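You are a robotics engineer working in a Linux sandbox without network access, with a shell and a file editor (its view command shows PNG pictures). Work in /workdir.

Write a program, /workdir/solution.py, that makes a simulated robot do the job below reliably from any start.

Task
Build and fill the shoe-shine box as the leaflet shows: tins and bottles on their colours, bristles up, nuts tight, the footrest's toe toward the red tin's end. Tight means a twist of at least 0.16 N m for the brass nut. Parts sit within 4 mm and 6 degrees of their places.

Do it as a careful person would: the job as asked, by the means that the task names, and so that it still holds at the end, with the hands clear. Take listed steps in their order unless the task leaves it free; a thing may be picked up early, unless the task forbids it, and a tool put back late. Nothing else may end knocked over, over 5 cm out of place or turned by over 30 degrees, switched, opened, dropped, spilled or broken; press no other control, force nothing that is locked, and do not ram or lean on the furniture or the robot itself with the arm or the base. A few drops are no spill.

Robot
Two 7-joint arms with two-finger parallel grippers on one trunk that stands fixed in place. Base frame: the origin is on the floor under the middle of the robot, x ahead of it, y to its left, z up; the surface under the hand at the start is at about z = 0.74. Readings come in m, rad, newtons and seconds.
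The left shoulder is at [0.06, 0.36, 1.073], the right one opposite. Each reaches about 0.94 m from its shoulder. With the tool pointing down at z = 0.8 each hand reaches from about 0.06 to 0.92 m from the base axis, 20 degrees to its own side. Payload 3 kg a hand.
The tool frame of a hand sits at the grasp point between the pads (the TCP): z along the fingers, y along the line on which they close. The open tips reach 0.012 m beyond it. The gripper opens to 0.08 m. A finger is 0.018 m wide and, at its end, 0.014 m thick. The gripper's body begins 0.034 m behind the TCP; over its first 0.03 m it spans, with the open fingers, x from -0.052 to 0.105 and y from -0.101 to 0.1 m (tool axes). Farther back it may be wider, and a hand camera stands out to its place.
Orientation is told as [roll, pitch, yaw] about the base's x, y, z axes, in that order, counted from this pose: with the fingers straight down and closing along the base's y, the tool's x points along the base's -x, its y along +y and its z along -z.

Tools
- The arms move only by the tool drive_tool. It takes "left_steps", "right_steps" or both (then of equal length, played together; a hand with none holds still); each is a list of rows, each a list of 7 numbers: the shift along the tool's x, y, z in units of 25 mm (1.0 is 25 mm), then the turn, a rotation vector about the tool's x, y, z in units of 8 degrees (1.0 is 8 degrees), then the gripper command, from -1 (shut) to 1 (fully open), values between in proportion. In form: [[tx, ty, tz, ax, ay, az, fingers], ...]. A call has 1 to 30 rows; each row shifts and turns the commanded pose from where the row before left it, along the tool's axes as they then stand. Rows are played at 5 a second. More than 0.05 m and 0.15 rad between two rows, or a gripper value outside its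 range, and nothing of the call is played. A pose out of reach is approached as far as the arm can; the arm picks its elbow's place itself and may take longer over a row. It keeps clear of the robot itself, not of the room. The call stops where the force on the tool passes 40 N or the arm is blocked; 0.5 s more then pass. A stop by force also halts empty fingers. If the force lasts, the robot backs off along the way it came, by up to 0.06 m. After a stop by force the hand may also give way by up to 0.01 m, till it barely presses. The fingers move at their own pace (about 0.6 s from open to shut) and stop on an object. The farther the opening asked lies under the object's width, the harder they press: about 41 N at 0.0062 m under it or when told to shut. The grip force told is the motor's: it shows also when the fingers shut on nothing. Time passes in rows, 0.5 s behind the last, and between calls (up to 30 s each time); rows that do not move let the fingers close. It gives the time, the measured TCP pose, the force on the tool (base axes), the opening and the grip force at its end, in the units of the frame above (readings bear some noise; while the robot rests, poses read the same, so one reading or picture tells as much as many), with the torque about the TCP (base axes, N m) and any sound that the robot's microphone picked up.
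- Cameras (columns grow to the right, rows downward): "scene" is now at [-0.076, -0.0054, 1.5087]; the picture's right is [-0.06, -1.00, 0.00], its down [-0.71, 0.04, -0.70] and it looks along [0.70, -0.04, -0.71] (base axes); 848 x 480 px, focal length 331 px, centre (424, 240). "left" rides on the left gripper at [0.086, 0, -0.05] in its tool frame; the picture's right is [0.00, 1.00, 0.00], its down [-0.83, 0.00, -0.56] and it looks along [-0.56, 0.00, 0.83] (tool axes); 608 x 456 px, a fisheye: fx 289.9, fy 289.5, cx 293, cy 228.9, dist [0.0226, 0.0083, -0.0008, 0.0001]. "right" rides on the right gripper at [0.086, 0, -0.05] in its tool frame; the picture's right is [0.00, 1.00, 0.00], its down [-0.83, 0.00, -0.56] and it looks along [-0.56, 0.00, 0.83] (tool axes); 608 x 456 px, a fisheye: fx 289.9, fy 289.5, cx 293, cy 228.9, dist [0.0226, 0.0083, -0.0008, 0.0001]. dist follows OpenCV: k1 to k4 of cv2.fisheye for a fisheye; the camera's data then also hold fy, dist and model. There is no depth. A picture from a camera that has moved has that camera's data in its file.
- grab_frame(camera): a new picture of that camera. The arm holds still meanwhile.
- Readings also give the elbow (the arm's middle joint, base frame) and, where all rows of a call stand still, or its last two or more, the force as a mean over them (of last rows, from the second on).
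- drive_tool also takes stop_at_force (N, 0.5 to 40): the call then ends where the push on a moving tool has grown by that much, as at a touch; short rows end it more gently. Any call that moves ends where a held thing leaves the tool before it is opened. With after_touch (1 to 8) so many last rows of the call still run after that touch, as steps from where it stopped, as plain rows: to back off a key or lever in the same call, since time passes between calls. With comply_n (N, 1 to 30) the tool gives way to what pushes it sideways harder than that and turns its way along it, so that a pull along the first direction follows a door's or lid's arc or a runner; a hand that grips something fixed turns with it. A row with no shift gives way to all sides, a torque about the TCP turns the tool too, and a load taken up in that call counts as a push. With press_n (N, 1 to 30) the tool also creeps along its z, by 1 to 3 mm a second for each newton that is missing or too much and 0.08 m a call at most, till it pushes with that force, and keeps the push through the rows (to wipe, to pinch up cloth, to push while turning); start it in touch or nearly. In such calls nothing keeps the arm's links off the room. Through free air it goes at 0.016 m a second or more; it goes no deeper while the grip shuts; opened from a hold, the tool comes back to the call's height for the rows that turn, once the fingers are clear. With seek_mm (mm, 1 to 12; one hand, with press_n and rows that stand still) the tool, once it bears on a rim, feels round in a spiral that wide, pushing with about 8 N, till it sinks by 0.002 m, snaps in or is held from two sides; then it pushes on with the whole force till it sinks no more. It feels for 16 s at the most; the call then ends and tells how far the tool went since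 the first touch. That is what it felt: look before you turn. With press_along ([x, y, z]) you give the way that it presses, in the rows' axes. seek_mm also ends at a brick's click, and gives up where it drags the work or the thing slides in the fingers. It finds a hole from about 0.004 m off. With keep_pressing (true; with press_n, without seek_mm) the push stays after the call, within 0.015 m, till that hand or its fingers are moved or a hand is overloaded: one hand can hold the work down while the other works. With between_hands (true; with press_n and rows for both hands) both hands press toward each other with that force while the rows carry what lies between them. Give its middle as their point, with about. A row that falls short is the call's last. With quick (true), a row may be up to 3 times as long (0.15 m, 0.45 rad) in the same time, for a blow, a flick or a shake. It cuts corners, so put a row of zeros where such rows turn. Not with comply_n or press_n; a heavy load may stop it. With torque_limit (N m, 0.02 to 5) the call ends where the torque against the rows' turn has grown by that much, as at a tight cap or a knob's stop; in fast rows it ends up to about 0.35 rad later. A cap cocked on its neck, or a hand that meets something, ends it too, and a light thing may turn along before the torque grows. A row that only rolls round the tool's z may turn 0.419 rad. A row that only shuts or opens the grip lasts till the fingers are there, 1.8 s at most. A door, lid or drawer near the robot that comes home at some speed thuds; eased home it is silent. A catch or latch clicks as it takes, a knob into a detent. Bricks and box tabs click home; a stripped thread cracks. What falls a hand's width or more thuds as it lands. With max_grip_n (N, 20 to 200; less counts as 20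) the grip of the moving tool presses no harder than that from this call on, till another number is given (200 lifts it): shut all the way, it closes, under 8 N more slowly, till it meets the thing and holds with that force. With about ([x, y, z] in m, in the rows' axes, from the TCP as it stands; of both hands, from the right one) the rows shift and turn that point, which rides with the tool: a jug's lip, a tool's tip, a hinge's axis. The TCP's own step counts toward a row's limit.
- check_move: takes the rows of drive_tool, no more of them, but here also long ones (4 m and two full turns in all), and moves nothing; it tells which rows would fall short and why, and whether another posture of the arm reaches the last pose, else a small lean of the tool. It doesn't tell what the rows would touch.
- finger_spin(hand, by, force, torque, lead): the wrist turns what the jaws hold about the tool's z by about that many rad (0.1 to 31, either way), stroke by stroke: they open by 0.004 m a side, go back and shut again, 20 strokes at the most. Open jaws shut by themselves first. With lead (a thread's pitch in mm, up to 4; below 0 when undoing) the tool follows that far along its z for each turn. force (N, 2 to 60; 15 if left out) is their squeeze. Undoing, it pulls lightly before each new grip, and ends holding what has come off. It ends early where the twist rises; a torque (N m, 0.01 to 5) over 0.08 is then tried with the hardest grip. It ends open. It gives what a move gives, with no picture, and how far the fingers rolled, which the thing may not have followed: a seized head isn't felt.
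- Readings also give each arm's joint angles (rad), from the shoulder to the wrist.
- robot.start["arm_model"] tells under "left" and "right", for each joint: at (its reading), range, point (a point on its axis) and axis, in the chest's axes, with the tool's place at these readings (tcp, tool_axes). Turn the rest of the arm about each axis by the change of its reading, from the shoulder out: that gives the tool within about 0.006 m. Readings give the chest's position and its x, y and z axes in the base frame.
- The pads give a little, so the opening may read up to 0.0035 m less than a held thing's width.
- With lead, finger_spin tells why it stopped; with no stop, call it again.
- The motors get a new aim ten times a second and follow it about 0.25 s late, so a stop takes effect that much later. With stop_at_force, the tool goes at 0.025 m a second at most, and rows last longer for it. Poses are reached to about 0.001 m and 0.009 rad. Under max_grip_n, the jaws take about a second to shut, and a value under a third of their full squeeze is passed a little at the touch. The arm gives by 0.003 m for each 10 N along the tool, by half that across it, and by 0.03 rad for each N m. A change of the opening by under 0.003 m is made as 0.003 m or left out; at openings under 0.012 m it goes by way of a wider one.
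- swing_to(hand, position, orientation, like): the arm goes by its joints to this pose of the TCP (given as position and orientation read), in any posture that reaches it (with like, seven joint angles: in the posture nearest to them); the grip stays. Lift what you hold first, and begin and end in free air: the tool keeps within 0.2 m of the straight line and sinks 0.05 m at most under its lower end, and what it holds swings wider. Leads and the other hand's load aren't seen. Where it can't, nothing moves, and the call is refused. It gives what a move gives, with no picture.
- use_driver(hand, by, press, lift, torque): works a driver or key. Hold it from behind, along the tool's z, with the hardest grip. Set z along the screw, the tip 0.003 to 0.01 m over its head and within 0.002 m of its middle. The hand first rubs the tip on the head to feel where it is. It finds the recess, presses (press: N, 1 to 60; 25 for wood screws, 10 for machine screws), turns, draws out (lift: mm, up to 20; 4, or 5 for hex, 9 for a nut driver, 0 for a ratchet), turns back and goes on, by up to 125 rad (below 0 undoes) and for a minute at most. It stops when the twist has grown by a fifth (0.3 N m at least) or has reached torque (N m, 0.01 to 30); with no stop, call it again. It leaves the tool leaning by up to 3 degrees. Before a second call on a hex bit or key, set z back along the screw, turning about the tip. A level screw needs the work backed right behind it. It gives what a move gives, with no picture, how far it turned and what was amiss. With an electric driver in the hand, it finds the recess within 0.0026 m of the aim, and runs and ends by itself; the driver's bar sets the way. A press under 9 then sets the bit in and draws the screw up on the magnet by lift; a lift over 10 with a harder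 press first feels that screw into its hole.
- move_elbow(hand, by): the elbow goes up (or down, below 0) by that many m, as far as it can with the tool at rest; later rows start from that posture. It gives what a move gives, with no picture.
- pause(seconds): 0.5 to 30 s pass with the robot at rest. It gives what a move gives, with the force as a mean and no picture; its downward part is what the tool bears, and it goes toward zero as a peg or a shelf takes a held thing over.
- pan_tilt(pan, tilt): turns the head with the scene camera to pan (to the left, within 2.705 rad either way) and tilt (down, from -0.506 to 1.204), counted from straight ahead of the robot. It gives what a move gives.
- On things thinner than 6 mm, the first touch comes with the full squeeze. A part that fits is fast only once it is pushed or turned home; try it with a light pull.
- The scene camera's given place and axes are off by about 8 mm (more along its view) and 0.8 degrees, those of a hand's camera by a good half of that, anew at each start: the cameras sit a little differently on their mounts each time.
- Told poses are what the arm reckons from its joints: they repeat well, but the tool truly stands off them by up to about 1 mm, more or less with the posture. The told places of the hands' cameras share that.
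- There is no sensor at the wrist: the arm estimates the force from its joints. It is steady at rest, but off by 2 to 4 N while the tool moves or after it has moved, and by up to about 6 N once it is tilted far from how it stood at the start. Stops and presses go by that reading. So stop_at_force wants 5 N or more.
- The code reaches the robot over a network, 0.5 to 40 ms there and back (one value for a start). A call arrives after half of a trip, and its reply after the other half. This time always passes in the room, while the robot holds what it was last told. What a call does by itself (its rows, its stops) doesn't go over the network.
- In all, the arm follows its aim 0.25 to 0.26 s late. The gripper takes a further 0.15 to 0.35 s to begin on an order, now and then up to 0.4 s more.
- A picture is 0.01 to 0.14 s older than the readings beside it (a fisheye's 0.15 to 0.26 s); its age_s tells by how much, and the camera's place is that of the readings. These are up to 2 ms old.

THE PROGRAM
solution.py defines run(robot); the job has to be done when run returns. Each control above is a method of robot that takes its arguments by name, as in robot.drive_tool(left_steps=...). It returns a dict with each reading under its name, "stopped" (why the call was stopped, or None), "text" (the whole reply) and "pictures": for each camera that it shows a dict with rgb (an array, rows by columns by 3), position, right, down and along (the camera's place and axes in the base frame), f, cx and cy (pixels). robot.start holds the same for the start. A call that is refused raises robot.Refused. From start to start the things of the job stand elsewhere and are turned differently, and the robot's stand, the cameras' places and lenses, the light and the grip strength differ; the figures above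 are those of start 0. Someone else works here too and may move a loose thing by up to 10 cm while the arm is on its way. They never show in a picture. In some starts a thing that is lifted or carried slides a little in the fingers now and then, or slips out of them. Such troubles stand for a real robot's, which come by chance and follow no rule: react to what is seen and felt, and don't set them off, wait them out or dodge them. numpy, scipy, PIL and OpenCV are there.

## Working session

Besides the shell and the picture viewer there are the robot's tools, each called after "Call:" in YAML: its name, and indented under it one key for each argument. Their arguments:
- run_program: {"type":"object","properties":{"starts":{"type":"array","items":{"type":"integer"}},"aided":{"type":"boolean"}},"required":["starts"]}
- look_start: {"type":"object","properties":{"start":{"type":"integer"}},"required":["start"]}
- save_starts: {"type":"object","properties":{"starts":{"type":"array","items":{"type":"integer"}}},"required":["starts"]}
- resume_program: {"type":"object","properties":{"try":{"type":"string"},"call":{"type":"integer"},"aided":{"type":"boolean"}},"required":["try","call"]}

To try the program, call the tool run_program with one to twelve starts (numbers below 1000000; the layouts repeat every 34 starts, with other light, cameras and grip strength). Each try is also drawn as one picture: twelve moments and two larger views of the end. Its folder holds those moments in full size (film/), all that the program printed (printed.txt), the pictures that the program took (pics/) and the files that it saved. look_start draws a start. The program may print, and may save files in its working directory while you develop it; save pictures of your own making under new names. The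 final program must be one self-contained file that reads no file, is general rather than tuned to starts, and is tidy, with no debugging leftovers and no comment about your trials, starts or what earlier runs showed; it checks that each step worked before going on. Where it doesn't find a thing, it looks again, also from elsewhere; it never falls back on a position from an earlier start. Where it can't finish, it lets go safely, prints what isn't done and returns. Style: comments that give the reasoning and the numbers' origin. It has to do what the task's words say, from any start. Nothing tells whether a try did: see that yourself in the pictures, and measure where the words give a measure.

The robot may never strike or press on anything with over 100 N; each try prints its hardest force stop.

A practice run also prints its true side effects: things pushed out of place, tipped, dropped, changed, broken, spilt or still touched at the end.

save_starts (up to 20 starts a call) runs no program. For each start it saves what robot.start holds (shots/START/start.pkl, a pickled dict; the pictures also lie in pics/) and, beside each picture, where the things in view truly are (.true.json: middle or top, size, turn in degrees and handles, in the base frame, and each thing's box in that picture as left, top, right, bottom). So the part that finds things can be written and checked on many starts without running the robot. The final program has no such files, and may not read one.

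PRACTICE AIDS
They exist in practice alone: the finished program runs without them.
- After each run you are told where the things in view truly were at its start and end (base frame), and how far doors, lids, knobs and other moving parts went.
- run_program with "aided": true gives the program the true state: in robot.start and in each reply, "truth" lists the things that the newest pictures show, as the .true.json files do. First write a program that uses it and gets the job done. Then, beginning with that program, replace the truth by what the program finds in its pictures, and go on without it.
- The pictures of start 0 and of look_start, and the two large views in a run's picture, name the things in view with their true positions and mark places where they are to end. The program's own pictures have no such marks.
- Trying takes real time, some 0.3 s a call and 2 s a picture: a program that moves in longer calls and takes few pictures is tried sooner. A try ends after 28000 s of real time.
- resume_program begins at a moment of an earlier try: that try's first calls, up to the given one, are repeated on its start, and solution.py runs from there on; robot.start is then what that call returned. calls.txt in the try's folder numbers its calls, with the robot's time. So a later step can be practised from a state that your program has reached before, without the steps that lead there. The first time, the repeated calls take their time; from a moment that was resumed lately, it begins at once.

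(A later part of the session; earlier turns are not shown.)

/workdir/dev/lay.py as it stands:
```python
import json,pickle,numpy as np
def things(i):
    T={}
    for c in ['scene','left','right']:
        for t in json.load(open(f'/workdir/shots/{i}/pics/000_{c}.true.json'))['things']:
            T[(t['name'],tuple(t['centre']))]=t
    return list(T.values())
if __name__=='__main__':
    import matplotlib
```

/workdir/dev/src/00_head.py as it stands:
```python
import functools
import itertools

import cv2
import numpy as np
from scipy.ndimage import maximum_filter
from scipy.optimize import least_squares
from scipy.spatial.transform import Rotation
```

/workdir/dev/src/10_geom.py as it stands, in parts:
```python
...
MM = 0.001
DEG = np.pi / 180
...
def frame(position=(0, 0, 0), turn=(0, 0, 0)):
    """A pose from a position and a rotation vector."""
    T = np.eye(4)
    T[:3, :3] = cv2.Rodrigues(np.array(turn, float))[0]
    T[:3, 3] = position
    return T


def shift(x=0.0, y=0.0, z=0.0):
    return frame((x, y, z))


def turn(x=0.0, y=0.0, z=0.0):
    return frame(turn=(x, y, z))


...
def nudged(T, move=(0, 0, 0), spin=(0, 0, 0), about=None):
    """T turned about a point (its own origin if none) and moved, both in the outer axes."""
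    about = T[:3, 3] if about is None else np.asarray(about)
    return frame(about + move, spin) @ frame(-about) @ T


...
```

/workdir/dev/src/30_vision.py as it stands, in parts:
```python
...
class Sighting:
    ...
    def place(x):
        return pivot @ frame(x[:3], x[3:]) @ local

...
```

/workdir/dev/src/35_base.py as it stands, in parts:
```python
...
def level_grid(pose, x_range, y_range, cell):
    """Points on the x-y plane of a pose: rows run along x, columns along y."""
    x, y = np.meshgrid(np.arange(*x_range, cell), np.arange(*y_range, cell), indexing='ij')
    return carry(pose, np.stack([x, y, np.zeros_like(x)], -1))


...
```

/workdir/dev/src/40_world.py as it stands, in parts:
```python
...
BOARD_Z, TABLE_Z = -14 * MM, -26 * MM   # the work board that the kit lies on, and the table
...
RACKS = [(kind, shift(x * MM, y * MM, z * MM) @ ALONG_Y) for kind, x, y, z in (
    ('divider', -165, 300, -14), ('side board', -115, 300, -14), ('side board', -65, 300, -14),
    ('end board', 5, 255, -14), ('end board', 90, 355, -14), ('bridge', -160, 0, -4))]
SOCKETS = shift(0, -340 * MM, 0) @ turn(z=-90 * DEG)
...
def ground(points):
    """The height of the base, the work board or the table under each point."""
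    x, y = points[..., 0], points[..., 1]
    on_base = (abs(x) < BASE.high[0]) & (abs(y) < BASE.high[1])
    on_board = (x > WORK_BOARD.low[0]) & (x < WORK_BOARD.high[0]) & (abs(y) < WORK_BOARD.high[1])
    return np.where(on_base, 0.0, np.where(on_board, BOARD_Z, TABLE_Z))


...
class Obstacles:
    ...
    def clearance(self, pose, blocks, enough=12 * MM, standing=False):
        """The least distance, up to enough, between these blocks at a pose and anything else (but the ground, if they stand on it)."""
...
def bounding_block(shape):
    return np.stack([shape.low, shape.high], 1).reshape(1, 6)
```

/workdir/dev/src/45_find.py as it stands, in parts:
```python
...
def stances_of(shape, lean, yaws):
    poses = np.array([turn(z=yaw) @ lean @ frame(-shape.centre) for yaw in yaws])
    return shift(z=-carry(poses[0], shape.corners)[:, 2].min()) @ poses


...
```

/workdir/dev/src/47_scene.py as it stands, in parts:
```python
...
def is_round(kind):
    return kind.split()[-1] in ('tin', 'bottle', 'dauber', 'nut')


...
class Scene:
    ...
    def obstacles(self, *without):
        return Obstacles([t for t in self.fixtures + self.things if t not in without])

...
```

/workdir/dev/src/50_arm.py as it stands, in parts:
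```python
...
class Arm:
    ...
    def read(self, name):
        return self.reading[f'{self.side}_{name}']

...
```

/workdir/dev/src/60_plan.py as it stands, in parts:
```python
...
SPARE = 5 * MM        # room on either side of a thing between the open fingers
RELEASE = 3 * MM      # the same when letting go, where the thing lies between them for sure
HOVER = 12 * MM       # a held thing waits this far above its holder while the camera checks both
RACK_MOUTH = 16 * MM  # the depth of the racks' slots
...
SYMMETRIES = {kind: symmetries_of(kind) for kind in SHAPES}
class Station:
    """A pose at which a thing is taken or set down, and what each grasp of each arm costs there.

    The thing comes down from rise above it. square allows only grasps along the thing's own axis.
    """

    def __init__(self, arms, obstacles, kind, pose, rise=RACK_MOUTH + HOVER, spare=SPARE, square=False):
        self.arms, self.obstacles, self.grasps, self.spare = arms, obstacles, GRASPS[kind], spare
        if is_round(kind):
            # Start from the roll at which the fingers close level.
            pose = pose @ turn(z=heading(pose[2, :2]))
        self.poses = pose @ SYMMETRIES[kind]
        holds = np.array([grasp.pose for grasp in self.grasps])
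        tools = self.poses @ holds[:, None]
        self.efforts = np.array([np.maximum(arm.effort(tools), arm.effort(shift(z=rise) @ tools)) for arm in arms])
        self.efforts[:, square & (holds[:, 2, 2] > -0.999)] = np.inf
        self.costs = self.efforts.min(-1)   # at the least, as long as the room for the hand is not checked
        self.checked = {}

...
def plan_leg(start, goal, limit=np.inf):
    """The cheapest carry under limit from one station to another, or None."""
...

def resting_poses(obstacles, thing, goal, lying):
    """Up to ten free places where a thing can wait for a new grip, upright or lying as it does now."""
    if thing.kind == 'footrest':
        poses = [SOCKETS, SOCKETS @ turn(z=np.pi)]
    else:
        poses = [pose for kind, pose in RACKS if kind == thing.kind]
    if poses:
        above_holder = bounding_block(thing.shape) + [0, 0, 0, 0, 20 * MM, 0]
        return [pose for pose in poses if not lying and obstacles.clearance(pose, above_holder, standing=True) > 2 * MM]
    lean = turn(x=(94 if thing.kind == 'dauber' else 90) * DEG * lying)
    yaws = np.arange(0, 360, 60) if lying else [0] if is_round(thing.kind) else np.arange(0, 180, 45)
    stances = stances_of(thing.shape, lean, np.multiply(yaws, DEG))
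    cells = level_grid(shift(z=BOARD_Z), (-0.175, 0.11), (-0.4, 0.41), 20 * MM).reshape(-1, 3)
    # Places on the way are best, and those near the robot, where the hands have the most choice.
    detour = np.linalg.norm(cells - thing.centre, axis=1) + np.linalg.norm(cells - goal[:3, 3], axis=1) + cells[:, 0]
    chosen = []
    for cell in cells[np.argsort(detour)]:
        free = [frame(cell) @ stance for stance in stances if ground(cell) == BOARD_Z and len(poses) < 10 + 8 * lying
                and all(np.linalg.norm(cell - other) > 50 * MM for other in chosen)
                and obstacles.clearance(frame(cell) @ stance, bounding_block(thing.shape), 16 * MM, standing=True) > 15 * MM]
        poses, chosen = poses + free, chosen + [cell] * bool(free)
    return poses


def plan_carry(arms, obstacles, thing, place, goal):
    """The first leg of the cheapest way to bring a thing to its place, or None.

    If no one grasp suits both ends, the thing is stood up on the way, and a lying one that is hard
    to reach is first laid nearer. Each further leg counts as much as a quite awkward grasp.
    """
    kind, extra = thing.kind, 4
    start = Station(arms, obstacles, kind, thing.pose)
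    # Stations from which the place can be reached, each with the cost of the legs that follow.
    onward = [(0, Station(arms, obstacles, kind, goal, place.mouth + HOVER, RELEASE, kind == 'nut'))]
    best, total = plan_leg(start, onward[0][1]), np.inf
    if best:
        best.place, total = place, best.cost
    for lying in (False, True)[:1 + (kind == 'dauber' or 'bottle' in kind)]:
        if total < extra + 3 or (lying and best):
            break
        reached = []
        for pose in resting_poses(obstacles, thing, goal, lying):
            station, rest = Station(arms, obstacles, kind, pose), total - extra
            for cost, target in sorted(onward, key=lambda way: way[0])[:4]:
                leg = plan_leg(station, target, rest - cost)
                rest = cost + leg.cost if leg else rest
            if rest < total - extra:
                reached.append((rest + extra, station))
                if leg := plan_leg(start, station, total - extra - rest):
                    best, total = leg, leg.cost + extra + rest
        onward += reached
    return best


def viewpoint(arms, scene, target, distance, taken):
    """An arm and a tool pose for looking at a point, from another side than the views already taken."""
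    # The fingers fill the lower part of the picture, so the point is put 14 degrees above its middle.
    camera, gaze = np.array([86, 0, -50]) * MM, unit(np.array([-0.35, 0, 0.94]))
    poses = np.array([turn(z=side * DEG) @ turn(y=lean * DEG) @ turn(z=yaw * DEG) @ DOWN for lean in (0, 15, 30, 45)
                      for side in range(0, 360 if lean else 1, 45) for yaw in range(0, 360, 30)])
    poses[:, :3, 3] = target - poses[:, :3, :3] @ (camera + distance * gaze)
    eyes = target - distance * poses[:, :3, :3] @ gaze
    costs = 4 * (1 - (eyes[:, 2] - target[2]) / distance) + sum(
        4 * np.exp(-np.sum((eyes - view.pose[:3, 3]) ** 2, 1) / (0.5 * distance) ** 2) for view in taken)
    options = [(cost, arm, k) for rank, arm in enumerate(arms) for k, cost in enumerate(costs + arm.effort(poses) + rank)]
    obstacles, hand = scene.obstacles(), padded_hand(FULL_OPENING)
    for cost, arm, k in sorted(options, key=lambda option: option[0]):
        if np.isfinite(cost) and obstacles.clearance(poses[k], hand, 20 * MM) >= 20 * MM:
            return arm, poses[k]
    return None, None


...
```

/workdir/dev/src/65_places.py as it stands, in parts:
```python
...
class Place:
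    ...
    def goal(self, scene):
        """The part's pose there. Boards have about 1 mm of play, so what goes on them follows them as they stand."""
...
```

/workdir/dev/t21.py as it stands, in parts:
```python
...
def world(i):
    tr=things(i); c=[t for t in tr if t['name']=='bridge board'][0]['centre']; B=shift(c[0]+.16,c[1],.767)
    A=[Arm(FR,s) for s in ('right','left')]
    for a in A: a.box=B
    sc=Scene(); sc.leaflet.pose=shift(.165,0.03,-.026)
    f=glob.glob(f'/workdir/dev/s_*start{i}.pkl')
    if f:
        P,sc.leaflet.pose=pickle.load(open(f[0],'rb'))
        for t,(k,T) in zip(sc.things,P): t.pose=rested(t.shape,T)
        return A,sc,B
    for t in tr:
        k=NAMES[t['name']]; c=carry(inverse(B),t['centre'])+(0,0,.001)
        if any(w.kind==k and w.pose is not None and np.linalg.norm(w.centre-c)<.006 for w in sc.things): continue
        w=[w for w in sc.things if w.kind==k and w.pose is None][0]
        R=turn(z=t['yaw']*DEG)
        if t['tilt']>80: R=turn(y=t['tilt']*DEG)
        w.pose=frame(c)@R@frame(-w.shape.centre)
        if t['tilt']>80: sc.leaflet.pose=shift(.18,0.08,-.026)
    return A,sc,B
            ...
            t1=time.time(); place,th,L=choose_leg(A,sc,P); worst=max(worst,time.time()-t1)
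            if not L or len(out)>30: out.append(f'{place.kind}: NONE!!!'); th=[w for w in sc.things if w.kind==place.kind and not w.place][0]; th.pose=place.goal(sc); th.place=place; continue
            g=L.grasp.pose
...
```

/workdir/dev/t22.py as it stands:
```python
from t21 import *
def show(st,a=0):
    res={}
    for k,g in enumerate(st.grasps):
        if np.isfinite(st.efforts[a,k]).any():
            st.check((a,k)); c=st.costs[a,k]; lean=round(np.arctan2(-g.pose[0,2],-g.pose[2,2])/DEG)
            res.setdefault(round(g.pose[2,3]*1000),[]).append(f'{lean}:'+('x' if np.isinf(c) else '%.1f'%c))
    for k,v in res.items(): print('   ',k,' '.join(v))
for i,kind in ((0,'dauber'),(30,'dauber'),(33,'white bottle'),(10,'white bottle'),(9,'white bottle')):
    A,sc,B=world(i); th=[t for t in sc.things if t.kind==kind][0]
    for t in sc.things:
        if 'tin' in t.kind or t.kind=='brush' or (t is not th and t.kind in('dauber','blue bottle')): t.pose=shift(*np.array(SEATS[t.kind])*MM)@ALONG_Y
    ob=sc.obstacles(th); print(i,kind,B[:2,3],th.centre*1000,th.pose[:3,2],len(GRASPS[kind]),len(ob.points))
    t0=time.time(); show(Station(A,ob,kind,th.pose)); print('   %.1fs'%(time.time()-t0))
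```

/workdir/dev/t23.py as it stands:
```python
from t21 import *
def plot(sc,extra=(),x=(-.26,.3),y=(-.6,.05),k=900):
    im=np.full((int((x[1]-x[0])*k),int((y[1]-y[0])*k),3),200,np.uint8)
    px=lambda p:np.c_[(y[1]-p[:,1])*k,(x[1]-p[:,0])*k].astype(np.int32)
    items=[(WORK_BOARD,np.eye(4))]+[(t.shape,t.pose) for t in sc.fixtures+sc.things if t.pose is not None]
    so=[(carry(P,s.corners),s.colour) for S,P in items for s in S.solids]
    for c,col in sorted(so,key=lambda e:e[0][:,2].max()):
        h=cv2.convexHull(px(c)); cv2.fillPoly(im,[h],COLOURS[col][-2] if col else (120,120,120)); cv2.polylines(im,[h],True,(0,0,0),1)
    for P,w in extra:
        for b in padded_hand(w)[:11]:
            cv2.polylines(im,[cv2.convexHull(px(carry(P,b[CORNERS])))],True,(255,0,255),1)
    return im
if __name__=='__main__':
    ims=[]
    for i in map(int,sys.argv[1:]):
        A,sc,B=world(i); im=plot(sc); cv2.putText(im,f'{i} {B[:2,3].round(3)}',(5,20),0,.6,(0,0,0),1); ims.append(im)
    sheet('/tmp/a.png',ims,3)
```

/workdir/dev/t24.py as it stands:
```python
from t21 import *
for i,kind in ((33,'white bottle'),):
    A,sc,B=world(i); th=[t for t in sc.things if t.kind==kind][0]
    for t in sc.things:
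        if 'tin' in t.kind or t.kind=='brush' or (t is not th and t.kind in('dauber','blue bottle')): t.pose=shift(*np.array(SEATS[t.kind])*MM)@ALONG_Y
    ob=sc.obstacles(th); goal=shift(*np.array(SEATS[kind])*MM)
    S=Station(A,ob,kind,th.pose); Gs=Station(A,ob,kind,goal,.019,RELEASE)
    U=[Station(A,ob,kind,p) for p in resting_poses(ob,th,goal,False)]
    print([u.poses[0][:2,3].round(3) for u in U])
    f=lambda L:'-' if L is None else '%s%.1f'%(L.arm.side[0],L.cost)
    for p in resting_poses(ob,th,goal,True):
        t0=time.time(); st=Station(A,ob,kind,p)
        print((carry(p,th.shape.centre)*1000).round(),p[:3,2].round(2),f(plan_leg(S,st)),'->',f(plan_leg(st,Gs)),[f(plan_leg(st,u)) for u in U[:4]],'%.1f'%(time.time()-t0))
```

View /workdir/start0/pics/000_scene.png

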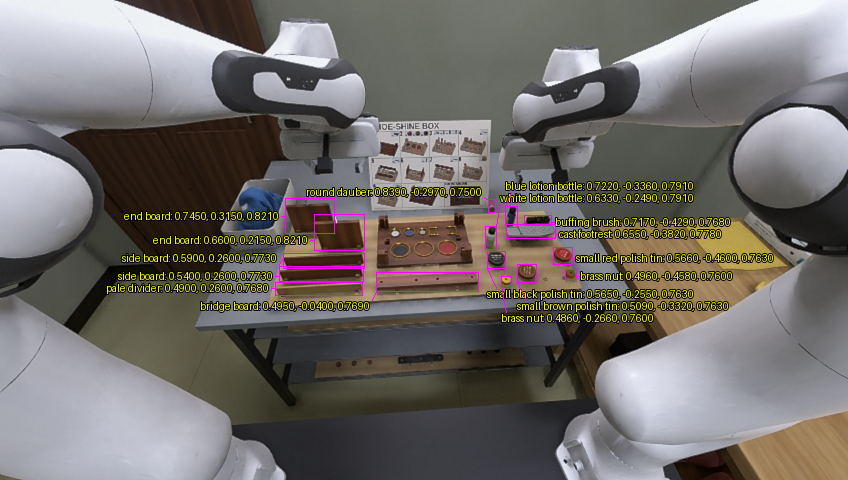

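```bash
cd /workdir/dev; python3 - <<'EOF'
s=open('src/60_plan.py').read()
a=s.index("def resting_poses"); b=s.index("def plan_carry")
s=s[:a]+'''def resting_poses(obstacles, thing, goal, lying):
    """Free places where a thing can wait for a new grip: upright, or lying with its top toward the robot or a side."""
    if thing.kind == 'footrest':
        poses = [SOCKETS, SOCKETS @ turn(z=np.pi)]
    else:
        poses = [pose for kind, pose in RACKS if kind == thing.kind]
    if poses:
        above_holder = bounding_block(thing.shape) + [0, 0, 0, 0, 20 * MM, 0]
        return [pose for pose in poses if not lying and obstacles.clearance(pose, above_holder, standing=True) > 2 * MM]
    lean = turn(y=-(94 if thing.kind == 'dauber' else 90) * DEG * lying)
    yaws = (0, 40, -40, 80, -80) if lying else [0] if is_round(thing.kind) else (0, 45, 90, 135)
    stances = stances_of(thing.shape, lean, np.multiply(yaws, DEG))
    cells = level_grid(shift(z=BOARD_Z), (-0.175, 0.11), (-0.4, 0.41), 15 * MM).reshape(-1, 3)
    cells = cells[ground(cells) == BOARD_Z]
    # Best are places on the way, near the robot and far from other things: there the hands have the most choice.
    room = cKDTree(obstacles.points[obstacles.points[:, 2] > BOARD_Z + 13 * MM, :2]).query(cells[:, :2])[0]
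    cost = np.linalg.norm(cells - thing.centre, axis=1) + np.linalg.norm(cells - goal[:3, 3], axis=1)
    chosen = []
    for cell in cells[np.argsort(cost + 2 * cells[:, 0] - (2 + 5 * lying) * np.minimum(room, 0.1))]:
        if len(poses) < 10 + 15 * lying and all(np.linalg.norm(cell - other) > 45 * MM for other in chosen):
            free = [frame(cell) @ stance for stance in stances
                    if obstacles.clearance(frame(cell) @ stance, bounding_block(thing.shape), 16 * MM, standing=True) > 15 * MM]
            poses, chosen = poses + free, chosen + [cell] * bool(free)
    return poses


'''+s[b:]
open('src/60_plan.py','w').write(s)
s=open('src/00_head.py').read()
s=s.replace("from scipy.spatial.transform","from scipy.spatial import cKDTree\nfrom scipy.spatial.transform")
open('src/00_head.py','w').write(s)
s=open('t21.py').read()
s=s.replace("len(out)>30","len(out)>12").replace("R=turn(y=t['tilt']*DEG)","R=turn(y=t['tilt']*DEG) if c[0]>.1 else turn(x=t['tilt']*DEG)")
open('t21.py','w').write(s)
EOF
export OMP_NUM_THREADS=1 OPENBLAS_NUM_THREADS=1
(timeout 550 python3 t21.py 0 30 9 7 3 8 20 21 27 1 4 5 11 13 14 15 > /tmp/p0.txt 2>&1 &  timeout 550 python3 t21.py 33 10 12 16 18 19 26 28 29 31 32 22 23 2 25 > /tmp/p1.txt 2>&1; wait); cat /tmp/p0.txt /tmp/p1.txt
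```

```text
0 [ 0.655 -0.04 ] 43s max 20 brush:r 4.8 t0 g[32, 0, 21] l10 | dauber:r 3.2 t94 g[-7, 0, 7] l105 via[-125. -368.] t94 | dauber:r 4.6 t94 g[-8, 0, 42] l45
30 [ 0.655 -0.04 ] 23s max 17 dauber:r 3.0 t94 g[-7, 0, 7] l105 via[-132. -220.] t94 | dauber:l 3.2 t94 g[-8, 0, 50] l35 | white bottle:r 4.6 t90 g[-4, 0, 69] l45
9 [ 0.655 -0.04 ] 13s max 8 red tin:r 1.0 t25 g[0, 0, 21] l0 | white bottle:r 2.3 t90 g[-4, 0, 33] l95 via[ -77. -250.] t90 | white bottle:l 3.0 t90 g[-4, 0, 69] l40
7 [ 0.655 -0.09 ] 17s max 11 dauber:r 2.8 t94 g[-8, 0, 34] l110 via[-132. -220.] t94 | dauber:r 3.2 t94 g[-8, 0, 42] l35 | footrest:r 5.2 t58 g[-33, 0, 38] l0
3 [0.655 0.01 ] 13s max 8 white bottle:r 2.2 t90 g[-4, 0, 47] l100 via[ -77. -235.] t90 | white bottle:l 3.0 t90 g[-4, 0, 69] l40
8 [0.655 0.01 ] 5s max 1 brush:r 4.9 t0 g[32, 0, 21] l0 | white bottle:r 4.8 t90 g[-4, 0, 69] l40
20 [0.755 0.01 ] 19s max 13 brush:r 5.3 t0 g[0, 0, 17] l10 | dauber:r 5.6 t94 g[7, 0, 7] l120 via[-132. -205.] t94 | dauber:l 3.2 t94 g[-8, 0, 50] l35 | side board:r 6.2 t0 g[-90, 0, 38] l30 | nut:r 0.6 t0 g[0, 0, 17] l0 via[-175. -175.] t0
21 [0.655 0.01 ] 12s max 8 white bottle:r 2.3 t90 g[4, 0, 33] l95 via[ -92. -295.] t90 | white bottle:l 2.8 t90 g[-4, 0, 69] l35
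27 [ 0.755 -0.09 ] 41s max 38 white bottle: NONE!!! | end board:r 4.9 t0 g[-45, 0, 106] l30 | nut:r 0.6 t0 g[0, 0, 17] l0 via[-175.    5.] t0
1 [ 0.655 -0.04 ] 4s max 1 
4 [ 0.655 -0.14 ] 4s max 1 
5 [ 0.655 -0.04 ] 4s max 1 
11 [0.755 0.01 ] 5s max 1 side board:r 6.2 t0 g[-90, 0, 38] l30 | nut:r 0.6 t0 g[0, 0, 17] l0 via[-175. -175.] t0
13 [0.655 0.01 ] 4s max 1 
14 [ 0.655 -0.09 ] 5s max 1 
15 [ 0.755 -0.14 ] 11s max 4 brush: NONE!!!
33 [ 0.755 -0.09 ] 13s max 9 white bottle:r 5.6 t90 g[4, 0, 33] l125 via[ -77. -250.] t90 | white bottle:r 4.0 t90 g[-4, 0, 69] l35 | end board:r 4.9 t0 g[-45, 0, 106] l30 | nut:r 0.6 t0 g[0, 0, 17] l0 via[-175.    5.] t0
10 [ 0.755 -0.09 ] 14s max 8 brush:r 6.3 t0 g[32, 0, 21] l0 | white bottle:r 6.1 t91 g[4, 0, 14] l120 via[ -86. -275.] t90 | white bottle:l 5.1 t90 g[-4, 0, 69] l40 | end board:r 4.9 t0 g[-45, 0, 106] l30 | nut:r 0.5 t0 g[0, 0, 15] l0 via[-175.    5.] t0
12 [ 0.755 -0.14 ] 11s max 6 white bottle:r 3.3 t49 g[4, 0, 33] l90 via[ -86. -320.] t90 | white bottle:r 4.0 t90 g[-4, 0, 69] l40
16 [ 0.655 -0.14 ] 15s max 9 white bottle:r 2.5 t52 g[4, 0, 33] l85 via[ -63. -197.] t90 | white bottle:r 4.4 t90 g[-4, 0, 69] l40 | footrest:r 5.0 t49 g[-33, 0, 40] l20
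18 [ 0.755 -0.09 ] 11s max 6 white bottle:r 3.0 t49 g[4, 0, 33] l90 via[ -77. -250.] t90 | white bottle:r 4.0 t90 g[-4, 0, 69] l35 | end board:r 4.9 t0 g[-45, 0, 106] l30 | nut:r 0.6 t0 g[0, 0, 17] l0 via[-175.    5.] t0
19 [0.705 0.01 ] 6s max 1 nut:r 0.6 t0 g[0, 0, 17] l0 via[-175. -205.] t0
26 [ 0.755 -0.04 ] 5s max 1 side board:r 3.6 t0 g[-75, 0, 38] l20 | nut:r 0.6 t0 g[0, 0, 17] l0 via[-175. -130.] t0
28 [ 0.755 -0.09 ] 4s max 1 brush:r 6.9 t0 g[-32, 0, 21] l0 | end board:r 4.9 t0 g[-45, 0, 106] l30 | nut:r 0.6 t0 g[0, 0, 17] l0 via[-175.    5.] t0
29 [0.655 0.01 ] 4s max 1 
31 [ 0.755 -0.04 ] 4s max 1 side board:r 3.6 t0 g[-75, 0, 38] l20 | nut:r 0.6 t0 g[0, 0, 17] l0 via[-175.    5.] t0
32 [ 0.755 -0.09 ] 7s max 2 end board:r 4.9 t0 g[-45, 0, 106] l30 | nut:r 0.6 t0 g[0, 0, 17] l0 via[-175.    5.] t0
22 [0.755 0.01 ] 6s max 1 brush:r 3.0 t27 g[0, 0, 17] l0 | white bottle:r 3.8 t91 g[-4, 0, 47] l45 via[-175. -175.] t0 | side board:r 6.2 t0 g[-90, 0, 38] l30 | nut:r 0.6 t0 g[0, 0, 17] l0 via[-175. -160.] t0
23 [ 0.705 -0.04 ] 7s max 2 dauber:r 3.6 t93 g[-8, 0, 42] l45 via[-130. -355.] t0
2 [0.755 0.01 ] 7s max 2 dauber:r 3.6 t93 g[-8, 0, 42] l45 via[-130. -265.] t0 | side board:r 6.2 t0 g[-90, 0, 38] l30 | nut:r 0.6 t0 g[0, 0, 17] l0 via[-175. -175.] t0
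25 [0.655 0.01 ] 5s max 1 white bottle:r 5.2 t90 g[-4, 0, 69] l45
```

```bash
cd /workdir/dev; export OMP_NUM_THREADS=1 OPENBLAS_NUM_THREADS=1; python3 t23.py 15 27 28 20 8 29; python3 - <<'EOF'
import sys; sys.path.insert(0,'/workdir/dev')
from lay import things
for i in (15,27):
    for t in things(i):
        if any(k in t['name'] for k in ('brush','white','bridge','foot')): print(i,t['name'],t['centre'],t['yaw'],t['tilt'])
EOF
```

```text
15 white lotion bottle [0.874, -0.365, 0.791] -85.0 0
15 buffing brush [0.845, -0.548, 0.768] 72.0 0
15 bridge board [0.595, -0.14, 0.769] -90.0 0
15 cast footrest [0.755, -0.482, 0.778] -90.0 0
27 white lotion bottle [0.938, -0.362, 0.754] -91.0 90
27 buffing brush [0.84, -0.465, 0.768] -90.0 0
27 bridge board [0.595, -0.09, 0.769] -90.0 0
27 cast footrest [0.755, -0.431, 0.778] -90.0 0
```

View /tmp/a.png

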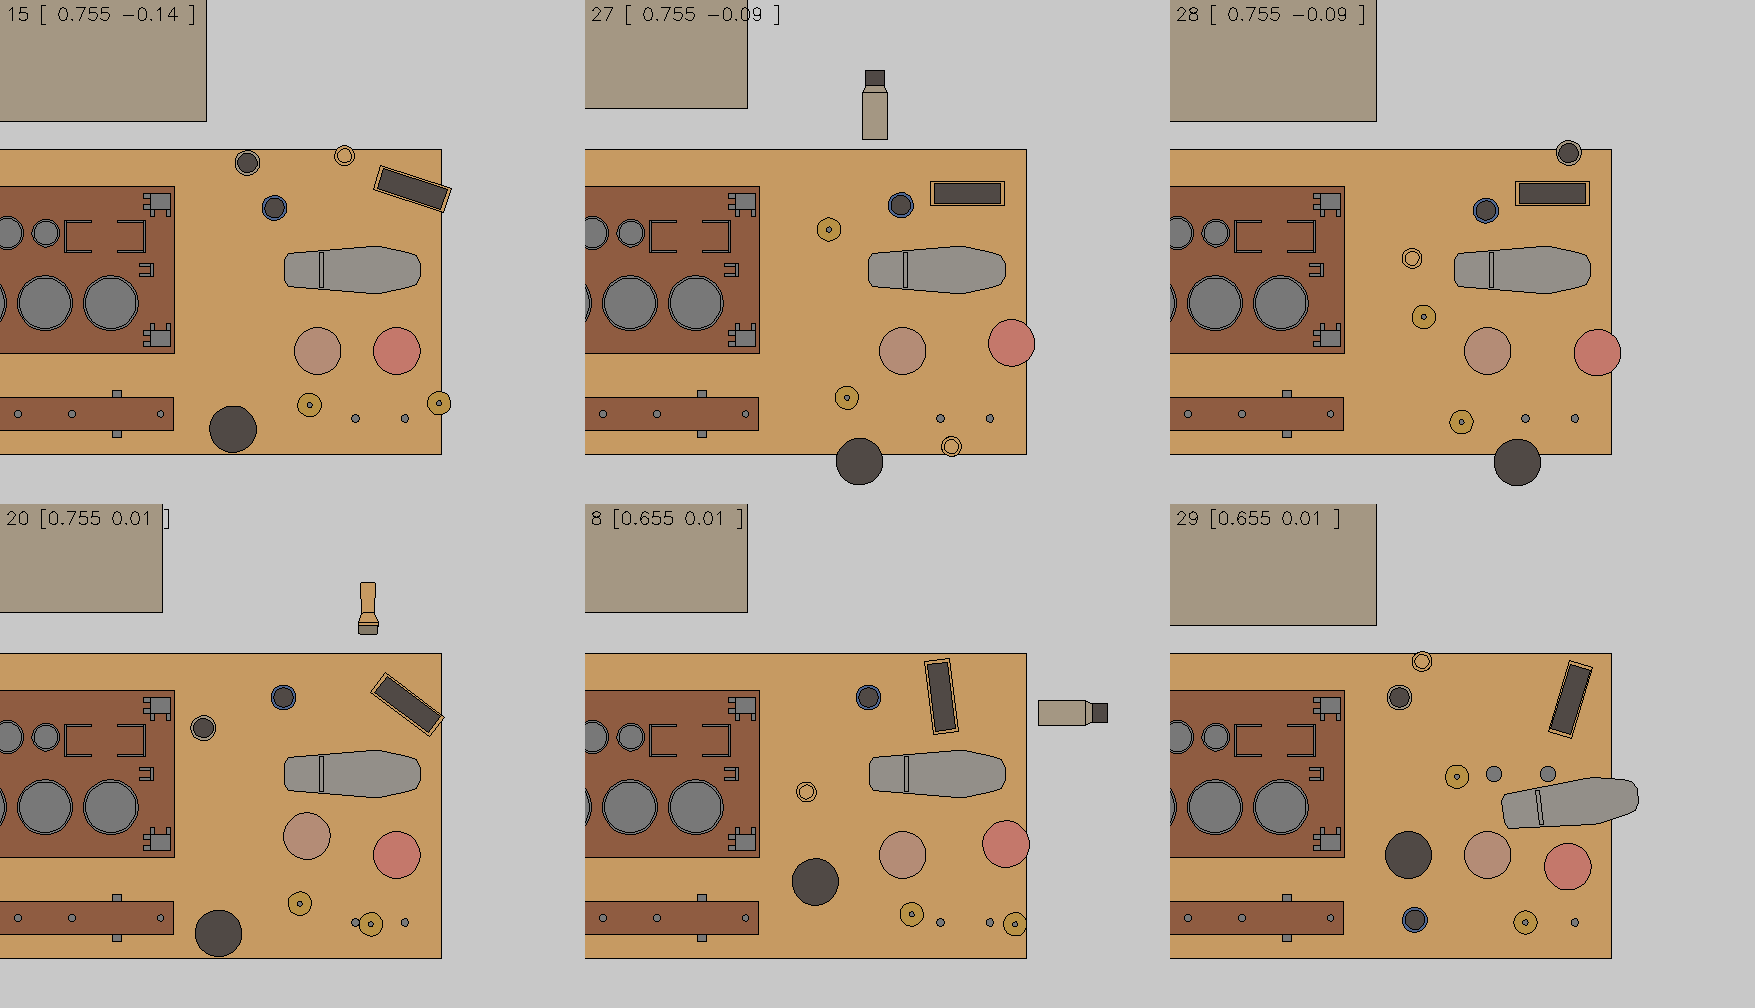

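```bash
cd /workdir/dev; sed -i "s/((33,'white bottle'),)/((27,'white bottle'),)/" t24.py; export OMP_NUM_THREADS=1 OPENBLAS_NUM_THREADS=1; python3 t24.py; sed -i "s/^for i,kind in .*/for i,kind in ((27,'white bottle'),):/" t22.py; python3 t22.py
```

```text
[array([-0.175, -0.19 ]), array([-0.115, -0.19 ]), array([-0.07 , -0.205]), array([-0.175, -0.31 ]), array([-0.13 , -0.355]), array([-0.025, -0.205]), array([-0.07, -0.25]), array([-0.1 , -0.31]), array([-0.13, -0.4 ]), array([ 0.02 , -0.175])]
[-115. -340.   -0.] [-0.77  0.64  0.  ] - -> r5.1 ['r3.0', 'r3.1', 'r3.2', 'r3.0'] 0.9
[-115. -340.   -0.] [-0.17 -0.98  0.  ] - -> r5.5 ['r3.6', 'r3.6', 'r3.6', 'r3.6'] 0.3
[-115. -340.   -0.] [-0.17  0.98  0.  ] - -> - ['r3.9', 'r4.0', 'r4.8', 'r3.9'] 0.5
[-115. -385.   -0.] [-0.77  0.64  0.  ] - -> r5.2 ['r3.3', 'r3.3', 'r3.3', 'r3.3'] 0.3
[ -70. -205.   -0.] [-1.  0.  0.] - -> - ['r3.5', 'r3.5', 'r3.5', 'r3.5'] 0.3
[ -70. -205.   -0.] [-0.77 -0.64  0.  ] - -> - ['-', '-', '-', '-'] 0.3
[ -70. -205.   -0.] [-0.77  0.64  0.  ] - -> - ['-', '-', '-', '-'] 0.6
[ -70. -205.   -0.] [-0.17 -0.98  0.  ] - -> - ['-', '-', '-', '-'] 0.6
[ -70. -205.   -0.] [-0.17  0.98  0.  ] r5.3 -> - ['-', '-', '-', '-'] 0.3
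[ -85. -295.   -0.] [-1.  0.  0.] - -> r6.0 ['r3.8', 'r3.8', 'r3.9', 'r3.8'] 0.3
[ -85. -295.   -0.] [-0.77 -0.64  0.  ] - -> - ['r4.0', 'r4.1', 'r4.1', 'r4.0'] 0.3
[ -85. -295.   -0.] [-0.77  0.64  0.  ] - -> - ['r3.7', 'r3.7', 'r3.7', 'r3.7'] 0.4
[ -85. -295.   -0.] [-0.17 -0.98  0.  ] r5.5 -> - ['-', '-', '-', '-'] 0.3
[ -85. -295.   -0.] [-0.17  0.98  0.  ] - -> r5.3 ['r3.0', 'r3.0', 'r3.2', 'r3.0'] 0.3
[ -25. -205.   -0.] [-1.  0.  0.] - -> - ['-', '-', '-', '-'] 0.3
[ -25. -205.   -0.] [-0.77 -0.64  0.  ] - -> - ['-', '-', '-', '-'] 0.2
[ -25. -205.   -0.] [-0.77  0.64  0.  ] - -> - ['-', '-', '-', '-'] 0.3
[ -25. -205.   -0.] [-0.17 -0.98  0.  ] - -> - ['-', '-', '-', '-'] 0.3
[ -25. -205.   -0.] [-0.17  0.98  0.  ] - -> - ['-', '-', '-', '-'] 0.3
[-115. -190.   -0.] [-1.  0.  0.] - -> r3.7 ['r3.5', 'r3.5', 'r3.5', 'r3.5'] 0.4
[ -70. -250.   -0.] [-0.77 -0.64  0.  ] - -> r6.1 ['r4.2', 'r4.2', 'r4.2', 'r4.2'] 0.3
[ -70. -250.   -0.] [-0.17 -0.98  0.  ] r5.2 -> - ['-', '-', '-', '-'] 0.3
[ -70. -250.   -0.] [-0.17  0.98  0.  ] - -> - ['-', '-', '-', '-'] 0.6
[  95. -295.   -0.] [-0.17 -0.98  0.  ] - -> - ['-', '-', '-', '-'] 0.2
[  95. -295.   -0.] [-0.17  0.98  0.  ] - -> r6.5 ['r4.3', 'r4.3', 'r4.3', 'r4.3'] 0.1
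27 white bottle [ 0.755 -0.09 ] [ 183. -272.  -12.] [1. 0. 0.] 165 38966
    14 -150:x -145:x -140:x -135:x -130:x -125:x -120:x -115:x 115:2.6 120:2.2 125:2.0 130:2.4 135:x 140:x 145:x 150:x
    33 -135:x -130:x -125:x 125:3.2 130:3.5 135:x
   0.2s
```

```bash
cd /workdir/dev; python3 - <<'EOF'
s=open('src/60_plan.py').read()
a=s.index("    kind, extra = thing.kind, 4"); b=s.index("def viewpoint")
s=s[:a]+'''    kind, extra = thing.kind, 4
    start = Station(arms, obstacles, kind, thing.pose, rocking=kind == 'brush')
    # Stations from which the place can be reached, each with the cost of the legs that follow.
    onward = [(0, Station(arms, obstacles, kind, goal, place.mouth + HOVER, RELEASE, square=kind == 'nut'))]
    best, total = plan_leg(start, onward[0][1]), np.inf
    if best:
        best.place, total = place, best.cost
    stations = functools.cache(lambda lying: [Station(arms, obstacles, kind, pose)
                                              for pose in resting_poses(obstacles, thing, goal, lying)])
    for lying in (False, True, True) if kind == 'dauber' or 'bottle' in kind else (False,):
        if total < extra + 3 or (lying and best):
            break
        reached = []
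        for station in stations(lying):
            rest = total - extra
            for cost, target in sorted(onward, key=lambda way: way[0])[:5]:
                leg = plan_leg(station, target, rest - cost)
                rest = cost + leg.cost if leg else rest
            if rest < total - extra:
                reached.append((rest + extra, station))
                if leg := plan_leg(start, station, total - extra - rest):
                    best, total = leg, leg.cost + extra + rest
        onward = reached if lying else onward + reached
    return best


'''+s[b:]
s=s.replace('''    The thing comes down from rise above it. square allows only grasps along the thing's own axis.
    """

    def __init__(self, arms, obstacles, kind, pose, rise=RACK_MOUTH + HOVER, spare=SPARE, square=False):''','''    The thing comes down from rise above it. square allows only grasps along the thing's own axis.
    rocking lets the hand come 7 degrees askew, which reaches 25 mm farther; a light, loose thing
    rocks into line as the fingers shut.
    """

    def __init__(self, arms, obstacles, kind, pose, rise=RACK_MOUTH + HOVER, spare=SPARE, square=False, rocking=False):''')
s=s.replace('''        self.poses = pose @ SYMMETRIES[kind]
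        holds''','''        rocks = np.array([0, -7, 7] if rocking else [0]) * DEG
        self.poses = np.concatenate([pose @ nudged(np.eye(4), spin=(rock, 0, 0), about=(0, 0, 7 * MM)) @ SYMMETRIES[kind] for rock in rocks])
        holds''')
s=s.replace('''        self.efforts[:, square''','''        self.efforts += 2 * np.repeat(rocks != 0, len(SYMMETRIES[kind]))
        self.efforts[:, square''')
open('src/60_plan.py','w').write(s)
EOF
export OMP_NUM_THREADS=1 OPENBLAS_NUM_THREADS=1
(timeout 550 python3 t21.py 27 20 > /tmp/p0.txt 2>&1 &  timeout 550 python3 t21.py 15 28 10 > /tmp/p1.txt 2>&1; wait); cat /tmp/p0.txt /tmp/p1.txt; cat t3.py
```

```text
27 [ 0.755 -0.09 ] 25s max 14 white bottle:r 5.2 t90 g[4, 0, 14] l115 via[ -63. -212.] t90 | white bottle:r 1.6 t90 g[4, 0, 47] l90 via[ -77. -190.] t90 | white bottle:r 3.7 t90 g[-4, 0, 69] l35 | end board:r 4.9 t0 g[-45, 0, 106] l30 | nut:r 0.6 t0 g[0, 0, 17] l0 via[-175.    5.] t0
20 [0.755 0.01 ] 20s max 14 brush:r 5.3 t0 g[0, 0, 17] l10 | dauber:r 5.6 t94 g[7, 0, 7] l120 via[-132. -205.] t94 | dauber:l 3.2 t94 g[-8, 0, 50] l35 | side board:r 6.2 t0 g[-90, 0, 38] l30 | nut:r 0.6 t0 g[0, 0, 17] l0 via[-175. -175.] t0
15 [ 0.755 -0.14 ] 5s max 1 brush:r 10.1 t0 g[32, 0, 21] l30 via[ -85. -265.] t0
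28 [ 0.755 -0.09 ] 5s max 1 brush:r 6.9 t0 g[-32, 0, 21] l0 | end board:r 4.9 t0 g[-45, 0, 106] l30 | nut:r 0.6 t0 g[0, 0, 17] l0 via[-175.    5.] t0
10 [ 0.755 -0.09 ] 15s max 9 brush:r 6.3 t0 g[32, 0, 21] l0 | white bottle:r 6.1 t91 g[4, 0, 14] l120 via[ -86. -275.] t90 | white bottle:l 5.1 t90 g[-4, 0, 69] l40 | end board:r 4.9 t0 g[-45, 0, 106] l30 | nut:r 0.5 t0 g[0, 0, 15] l0 via[-175.    5.] t0
from lib import *
out={}
for run in RUNS:
    Bt=truebase(run); t=time.time()
    v=View(load(run,'scene')['pic'],np.eye(4))
    sc,G=match_base(v,shift(.7,-.05,.766),0.25,np.arange(-20,21,5)*DEG,4*MM)
    print(run,'scene %.2f'%sc,(G[:3,3]-Bt[:3,3])*1000,rotation_vector(G)[2]/DEG,'%.1fs'%(time.time()-t))
    for h in ('right','left'):
        M=np.eye(4); t=time.time()
        B,s=calibrate([getview(run,f'{h}_c{k}',M) for k in range(4)],G)
        print('   ',h,'%.2f'%s,((B[:3,3]-Bt[:3,3])*1000).round(2),(rotation_vector(B)/DEG).round(2),(M[:3,3]*1000).round(1),(rotation_vector(M)/DEG).round(2),'%.1fs'%(time.time()-t))
        out[run,h]=(B,M)
pickle.dump(out,open('cal.pkl','wb'))
```

```bash
cd /workdir/dev; cp cal.pkl cal_old.pkl; export OMP_NUM_THREADS=1 OPENBLAS_NUM_THREADS=1; timeout 500 python3 t3.py | awk 'NR<=24'; ls ../runs/012_start11 | head; grep -n -A28 "^== nut" ../runs/012_start11/log.txt | cut -c1-330
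```

```text
007_start6 scene 0.56 [-15.   0.   0.] 0.0 0.1s
    right 0.57 [0.98 0.13 1.35] [ 0.06  0.1  -0.07] [4.2 2.8 9.8] [-0.04  0.27  0.05] 1.7s
    left 0.50 [-0.26  0.38  0.2 ] [ 0.11  0.09 -0.15] [-4.7  0.7  3.1] [ 0.    0.41 -0.12] 1.7s
007_start12 scene 0.59 [-25.   8.   0.] 0.0 0.1s
    right 0.48 [-0.53  1.68  0.61] [0.03 0.2  0.17] [-1.9  3.5 -2.5] [-0.72 -0.21  0.03] 1.7s
    left 0.54 [-0.12  0.6  -0.77] [ 0.16  0.08 -0.19] [ 1.7 -2.7  6.5] [-0.11 -0.09  0.46] 1.8s
009_start0 scene 0.59 [-13.  -4.   0.] 0.0 0.1s
    right 0.55 [-0.04  0.92  1.38] [-0.05  0.19  0.17] [ 4.7 -0.2  2.2] [-0.21  0.11 -0.28] 1.7s
    left 0.50 [-0.15  0.13 -0.86] [ 0.06  0.14 -0.  ] [ 2.1 -5.4 -6.5] [-0.47  0.11 -0.27] 1.7s
009_start7 scene 0.51 [-5.  6.  0.] 0.0 0.1s
    right 0.54 [1.21 0.37 1.89] [-0.04  0.1  -0.07] [-1.6  1.3 -5.2] [-0.34 -0.26 -0.16] 1.7s
    left 0.56 [ 0.45 -0.72  1.  ] [ 0.03  0.07 -0.05] [-2.   0.6  4.8] [-0.37  0.12  0.13] 1.7s
009_start10 scene 0.47 [27.  2.  0.] 0.0 0.1s
    right 0.56 [-0.06  0.43  0.99] [-0.    0.06 -0.02] [1.4 2.7 1.6] [ 0.15  0.39 -0.26] 1.7s
    left 0.57 [0.45 0.29 0.17] [0.05 0.13 0.12] [ 3.4 -2.1  2.5] [-0.8  -0.26  0.12] 1.7s
009_start17 scene 0.54 [-21.   2.   0.] 0.0 0.1s
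    right 0.57 [ 1.17 -0.47  0.89] [ 0.03  0.13 -0.26] [ 4.6  0.2 -2.5] [0.17 0.2  0.25] 1.7s
    left 0.58 [-0.61 -0.58 -0.54] [-0.05  0.15  0.07] [ 2.7 -4.9 -2.8] [-0.09 -0.    0.11] 1.7s
009_start18 scene 0.56 [-17.  -6.   0.] 0.0 0.1s
    right 0.45 [-0.51 -0.27  1.32] [-0.08  0.15  0.3 ] [-2.7 -3.4 -1.7] [ 0.04  0.12 -0.32] 1.8s
    left 0.56 [-0.    0.29 -0.73] [0.01 0.14 0.01] [-0.2 -1.   5.4] [ 0.1  -0.02 -0.6 ] 1.7s
009_start23 scene 0.55 [-19.  24.   0.] 0.0 0.1s
    right 0.52 [ 1.13 -0.11  1.04] [-0.1   0.11  0.15] [-0.2  3.7 -6.2] [-0.25 -0.14 -0.32] 1.7s
    left 0.52 [-0.2  -0.42 -0.27] [ 0.03  0.16 -0.08] [ 0.3 -0.3  4.1] [ 0.12 -0.12  0.14] 1.7s
calls.txt
film
film.png
log.txt
pics
printed.txt
solution.py
v_001_redtin_pre.pkl
v_002_redtin_hover.pkl
v_003_redtin_done.pkl
213:== nut right 0.5 [ 0.  0. 15.] lean 0
214-  reg [-0.   -0.01 -0.04] [ 0. -0.  0.] 0.70
215-  fit [-1.63 -0.7  -0.5  -0.   -0.15  0.  ] 0.66
216-   pre est-true [-1.63 -0.7  -0.5 ]
217-  at t=562.5 err [0.4  0.1  0.38] [-0.2  -0.08 -0.17] F [0.4, 1.2, 1.4] gap 0.0363 0.1 
218-  shut t=563.8 err [0.4  0.2  0.28] [-0.16 -0.04 -0.17] F [-0.9, 1.2, 1.6] gap 0.0257 40.1 
219-  over t=570.4 err [ 1.1   0.49 -1.04] [-0.31  0.   -0.31] F [1.0, 1.7, 0.8] gap 0.0257 39.7 
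220-  reg [ 0.29 -0.31 -0.51] [-0.02 -0.05  0.14] 0.48
221-  inhand [-0.5  -0.62  1.46] [-0.04  0.61 -0.  ] sd [1.09 0.22 0.74] [0.49 1.36 0.5 ] 0.48
222-   hover est-true [-0.9  -0.93 -0.71]
223-  ref end board [ 0.04 -0.25 -0.42] [0.19 0.05 0.09] 0.54
224-  ref end board [0. 0. 0.] [0. 0. 0.] 0.00
225-  settled t=581.0 err [-0.43 -0.   -0.22] [-0.1   0.04 -0.04] F [-0.1, 0.6, 0.5] gap 0.0257 40.1 
226-  touch t=583.1 err [ 0.09  0.41 10.98] [0.01 0.03 0.08] F [0.4, 0.4, -0.3] gap 0.0257 40.0 
227-  spin t=647.6 err [0.8  1.32 7.58] [ -0.54  -1.48 179.13] F [-0.3, 1.7, 1.3] gap 0.041 0.1 
228-time: 647.6
229-
230-{'stopped': None, 'time': 647.6, 'fingers rolled': 18.85, 'strokes': 7}
231-  reg [ 0.06 -0.05 -0.24] [ 0.03 -0.02 -0.01] 0.32
232-   spun est-true [ 0.1   1.07 20.29]
233-  spin t=711.7 err [-0.72  1.34  4.71] [ -1.76  -1.59 178.98] F [0.4, 2.0, 2.0] gap 0.0406 0.0 
234-time: 711.7
235-
236-{'stopped': None, 'time': 711.7, 'fingers rolled': 15.708, 'strokes': 6}
237-  reg [ 0.02  0.08 -0.37] [ 0.   -0.01  0.  ] 0.30
238-   spun est-true [ 1.1   1.07 22.29]
239-  spin t=751.6 err [-1.38  1.08  4.93] [   1.02    0.83 -142.9 ] F [0.0, 0.1, 1.0] gap 0.0394 0.1 the twist at the wrist rose to the torque asked for
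240-time: 751.6
241-
```

```bash
cd /workdir/dev; grep -n "s0\|s%d\|'s'" e4.py e5.py e6.py | head; sed -n 1,40p e5.py; cat explib.py | head -40; cat t18.py
```

```text
def run(robot):
    b = Bot(robot)
    br=[t for t in robot.start['truth'] if t['name']=='bridge board'][0]['centre']
    B=np.array([br[0]+0.16,br[1],0.766])
    def snap(h,name):
        b.last=robot.pause(seconds=0.5); b.snap(h,name)
    def go(h,p,R):
        b.move(h,p,R); log('   q',b.last[h+'_joint angles'])
    go('left',[0.42,0.42,1.08],down())
    go('right',[0.42,-0.42,1.08],down())
    snap('scene','scene')
    for h,s in (('right',-1),('left',1)):
        v=B[:2]-[0.06,0.36*s]; az=np.degrees(np.arctan2(v[1],v[0])); u=np.r_[v/np.linalg.norm(v),0]
        go(h,B-0.12*u+[0,0,0.26],down(yaw=az))
        for k,(dy,pitch,back,up) in enumerate([(0,-10,0.14,0.17),(75,10,0.09,0.2),(0,22,0.10,0.2),(-75,10,0.09,0.2)]):
            back=max(back,np.linalg.norm(v)-(0.66 if pitch>15 else 0.74)); go(h,B-back*u+[0,0,up],down(yaw=az+dy,pitch=pitch)); snap(h,f'{h}_c{k}')
        if h=='right':
            for k,(x,y,z,yaw,pitch) in enumerate([(-0.13,-0.25,0.20,0,15),(-0.13,-0.41,0.20,0,15),(0.0,-0.41,0.20,0,0),(0.0,-0.25,0.20,0,0)]):
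                go(h,B+[x,y,z],down(yaw=yaw,pitch=pitch)); snap(h,f's{k}')
            go(h,[0.42,-0.42,1.08],down())
        else:
            for k,(x,y,z,yaw,pitch) in enumerate([(-0.12,0.30,0.22,0,15),(-0.02,0.28,0.24,0,5)]):
                go(h,B+[x,y,z],down(yaw=yaw,pitch=pitch)); snap(h,f'r{k}')
import numpy as np, cv2, pickle
from scipy.spatial.transform import Rotation as Rot
R0 = np.diag([-1., 1., -1.])
def rot_of(rpy): return Rot.from_euler('xyz', rpy).as_matrix() @ R0
def rpy_of(R): return Rot.from_matrix(R @ R0).as_euler('xyz')
def down(yaw=0, pitch=0, roll=0): return rot_of(np.radians([roll, pitch, yaw]))
class Bot:
    def __init__(s, robot):
        s.r = robot; s.last = robot.start; s.g = {h: min(1,robot.start[h+'_finger_gap']/0.04-1) for h in ('left','right')}; s.n=0
    def pose(s, h): return np.array(s.last[h+'_position']), rot_of(s.last[h+'_orientation'])
    def rows(s, h, p, R, step=0.04, astep=0.14):
        p0, Rr = s.pose(h)
        rv = Rot.from_matrix(Rr.T @ R).as_rotvec()
        n = max(1, int(np.ceil(max(np.linalg.norm(p-p0)/step, np.linalg.norm(rv)/astep))))
        out = []
        for i in range(n):
            Ri = Rr @ Rot.from_rotvec(rv*i/n).as_matrix()
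            out.append([*(Ri.T @ (p-p0)/n/0.025), *(rv/n/np.radians(8)), s.g[h]])
        return [[float(v) for v in r] for r in out]
    def move(s, h, p, R, step=0.04, **kw):
        p = np.array(p, float)
        while True:
            rows = s.rows(h, p, R, step)
            s.last = s.r.drive_tool(**{h+'_steps': rows[:30]}, **kw)
            if len(rows) <= 30 or s.last['stopped']: break
        q, Q = s.pose(h)
        log('move', h, p.round(4), 'err', ((q-p)*1000).round(1), np.degrees(Rot.from_matrix(Q@R.T).as_rotvec()).round(2), s.last['stopped'], s.last[h+'_wrist_force'], list(s.last.get('pictures',{})), s.last['time'])
        return s.last
    def snap(s, cam, name=None):
        r = s.r.grab_frame(camera=cam)
        p = r['pictures'][cam]
        s.n += 1
        name = name or f'{s.n:03d}'
        pickle.dump(dict(pic=p, truth=r.get('truth'), reading={k:v for k,v in s.last.items() if k not in('pictures','truth')}), open(f'snap_{name}.pkl','wb'))
        return r
def log(*a):
    with open('log.txt','a') as f: print(*a,file=f)
def lookpose(target, dist, yaw, elev):
    R = down(yaw=yaw, pitch=elev-55.84)
    along = R @ np.array([-0.56,0,0.83]); along/=np.linalg.norm(along)
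from lib import *
def logged(f):
    d=pickle.load(open(f,'rb')); v=View.__new__(View); v.__dict__.update(d['view']); v.rgb=v.rgb.astype(np.float32); v.gain=getattr(v,'gain',1.0)
    v.smooth=cv2.GaussianBlur(v.rgb,(0,0),.7); v.slopes=[cv2.Sobel(v.smooth,cv2.CV_32F,*a,scale=1/8) for a in ((1,0),(0,1))]
    v.in_front=[(hand_shape(d['gap']),d['tool'])]; return v,d
if __name__=='__main__':
  for f in sorted(glob.glob(f'/workdir/runs/{sys.argv[1]}/v_*.pkl'))[:int(sys.argv[2])]:
    if 'pre' in f: continue
    v,d=logged(f); oth=[(SHAPES[k],T) for k,T in d['things']]; t0=time.time()
    P,s=fitted([v],BASE,np.eye(4),(4,4,.7,.12,.12,1),oth,wide=True); t1=time.time()-t0
    Q,s2=fitted([v],BASE,np.eye(4),(1,1,.7,.12,.12,.2),oth)
    print(f.split('/')[-1][2:-4].ljust(24),(P[:3,3]*1000).round(1),(rotation_vector(P)/DEG).round(2),'%.2f %.1fs'%(s,t1),'|',(Q[:3,3]*1000).round(1),'%.2f'%s2)
```

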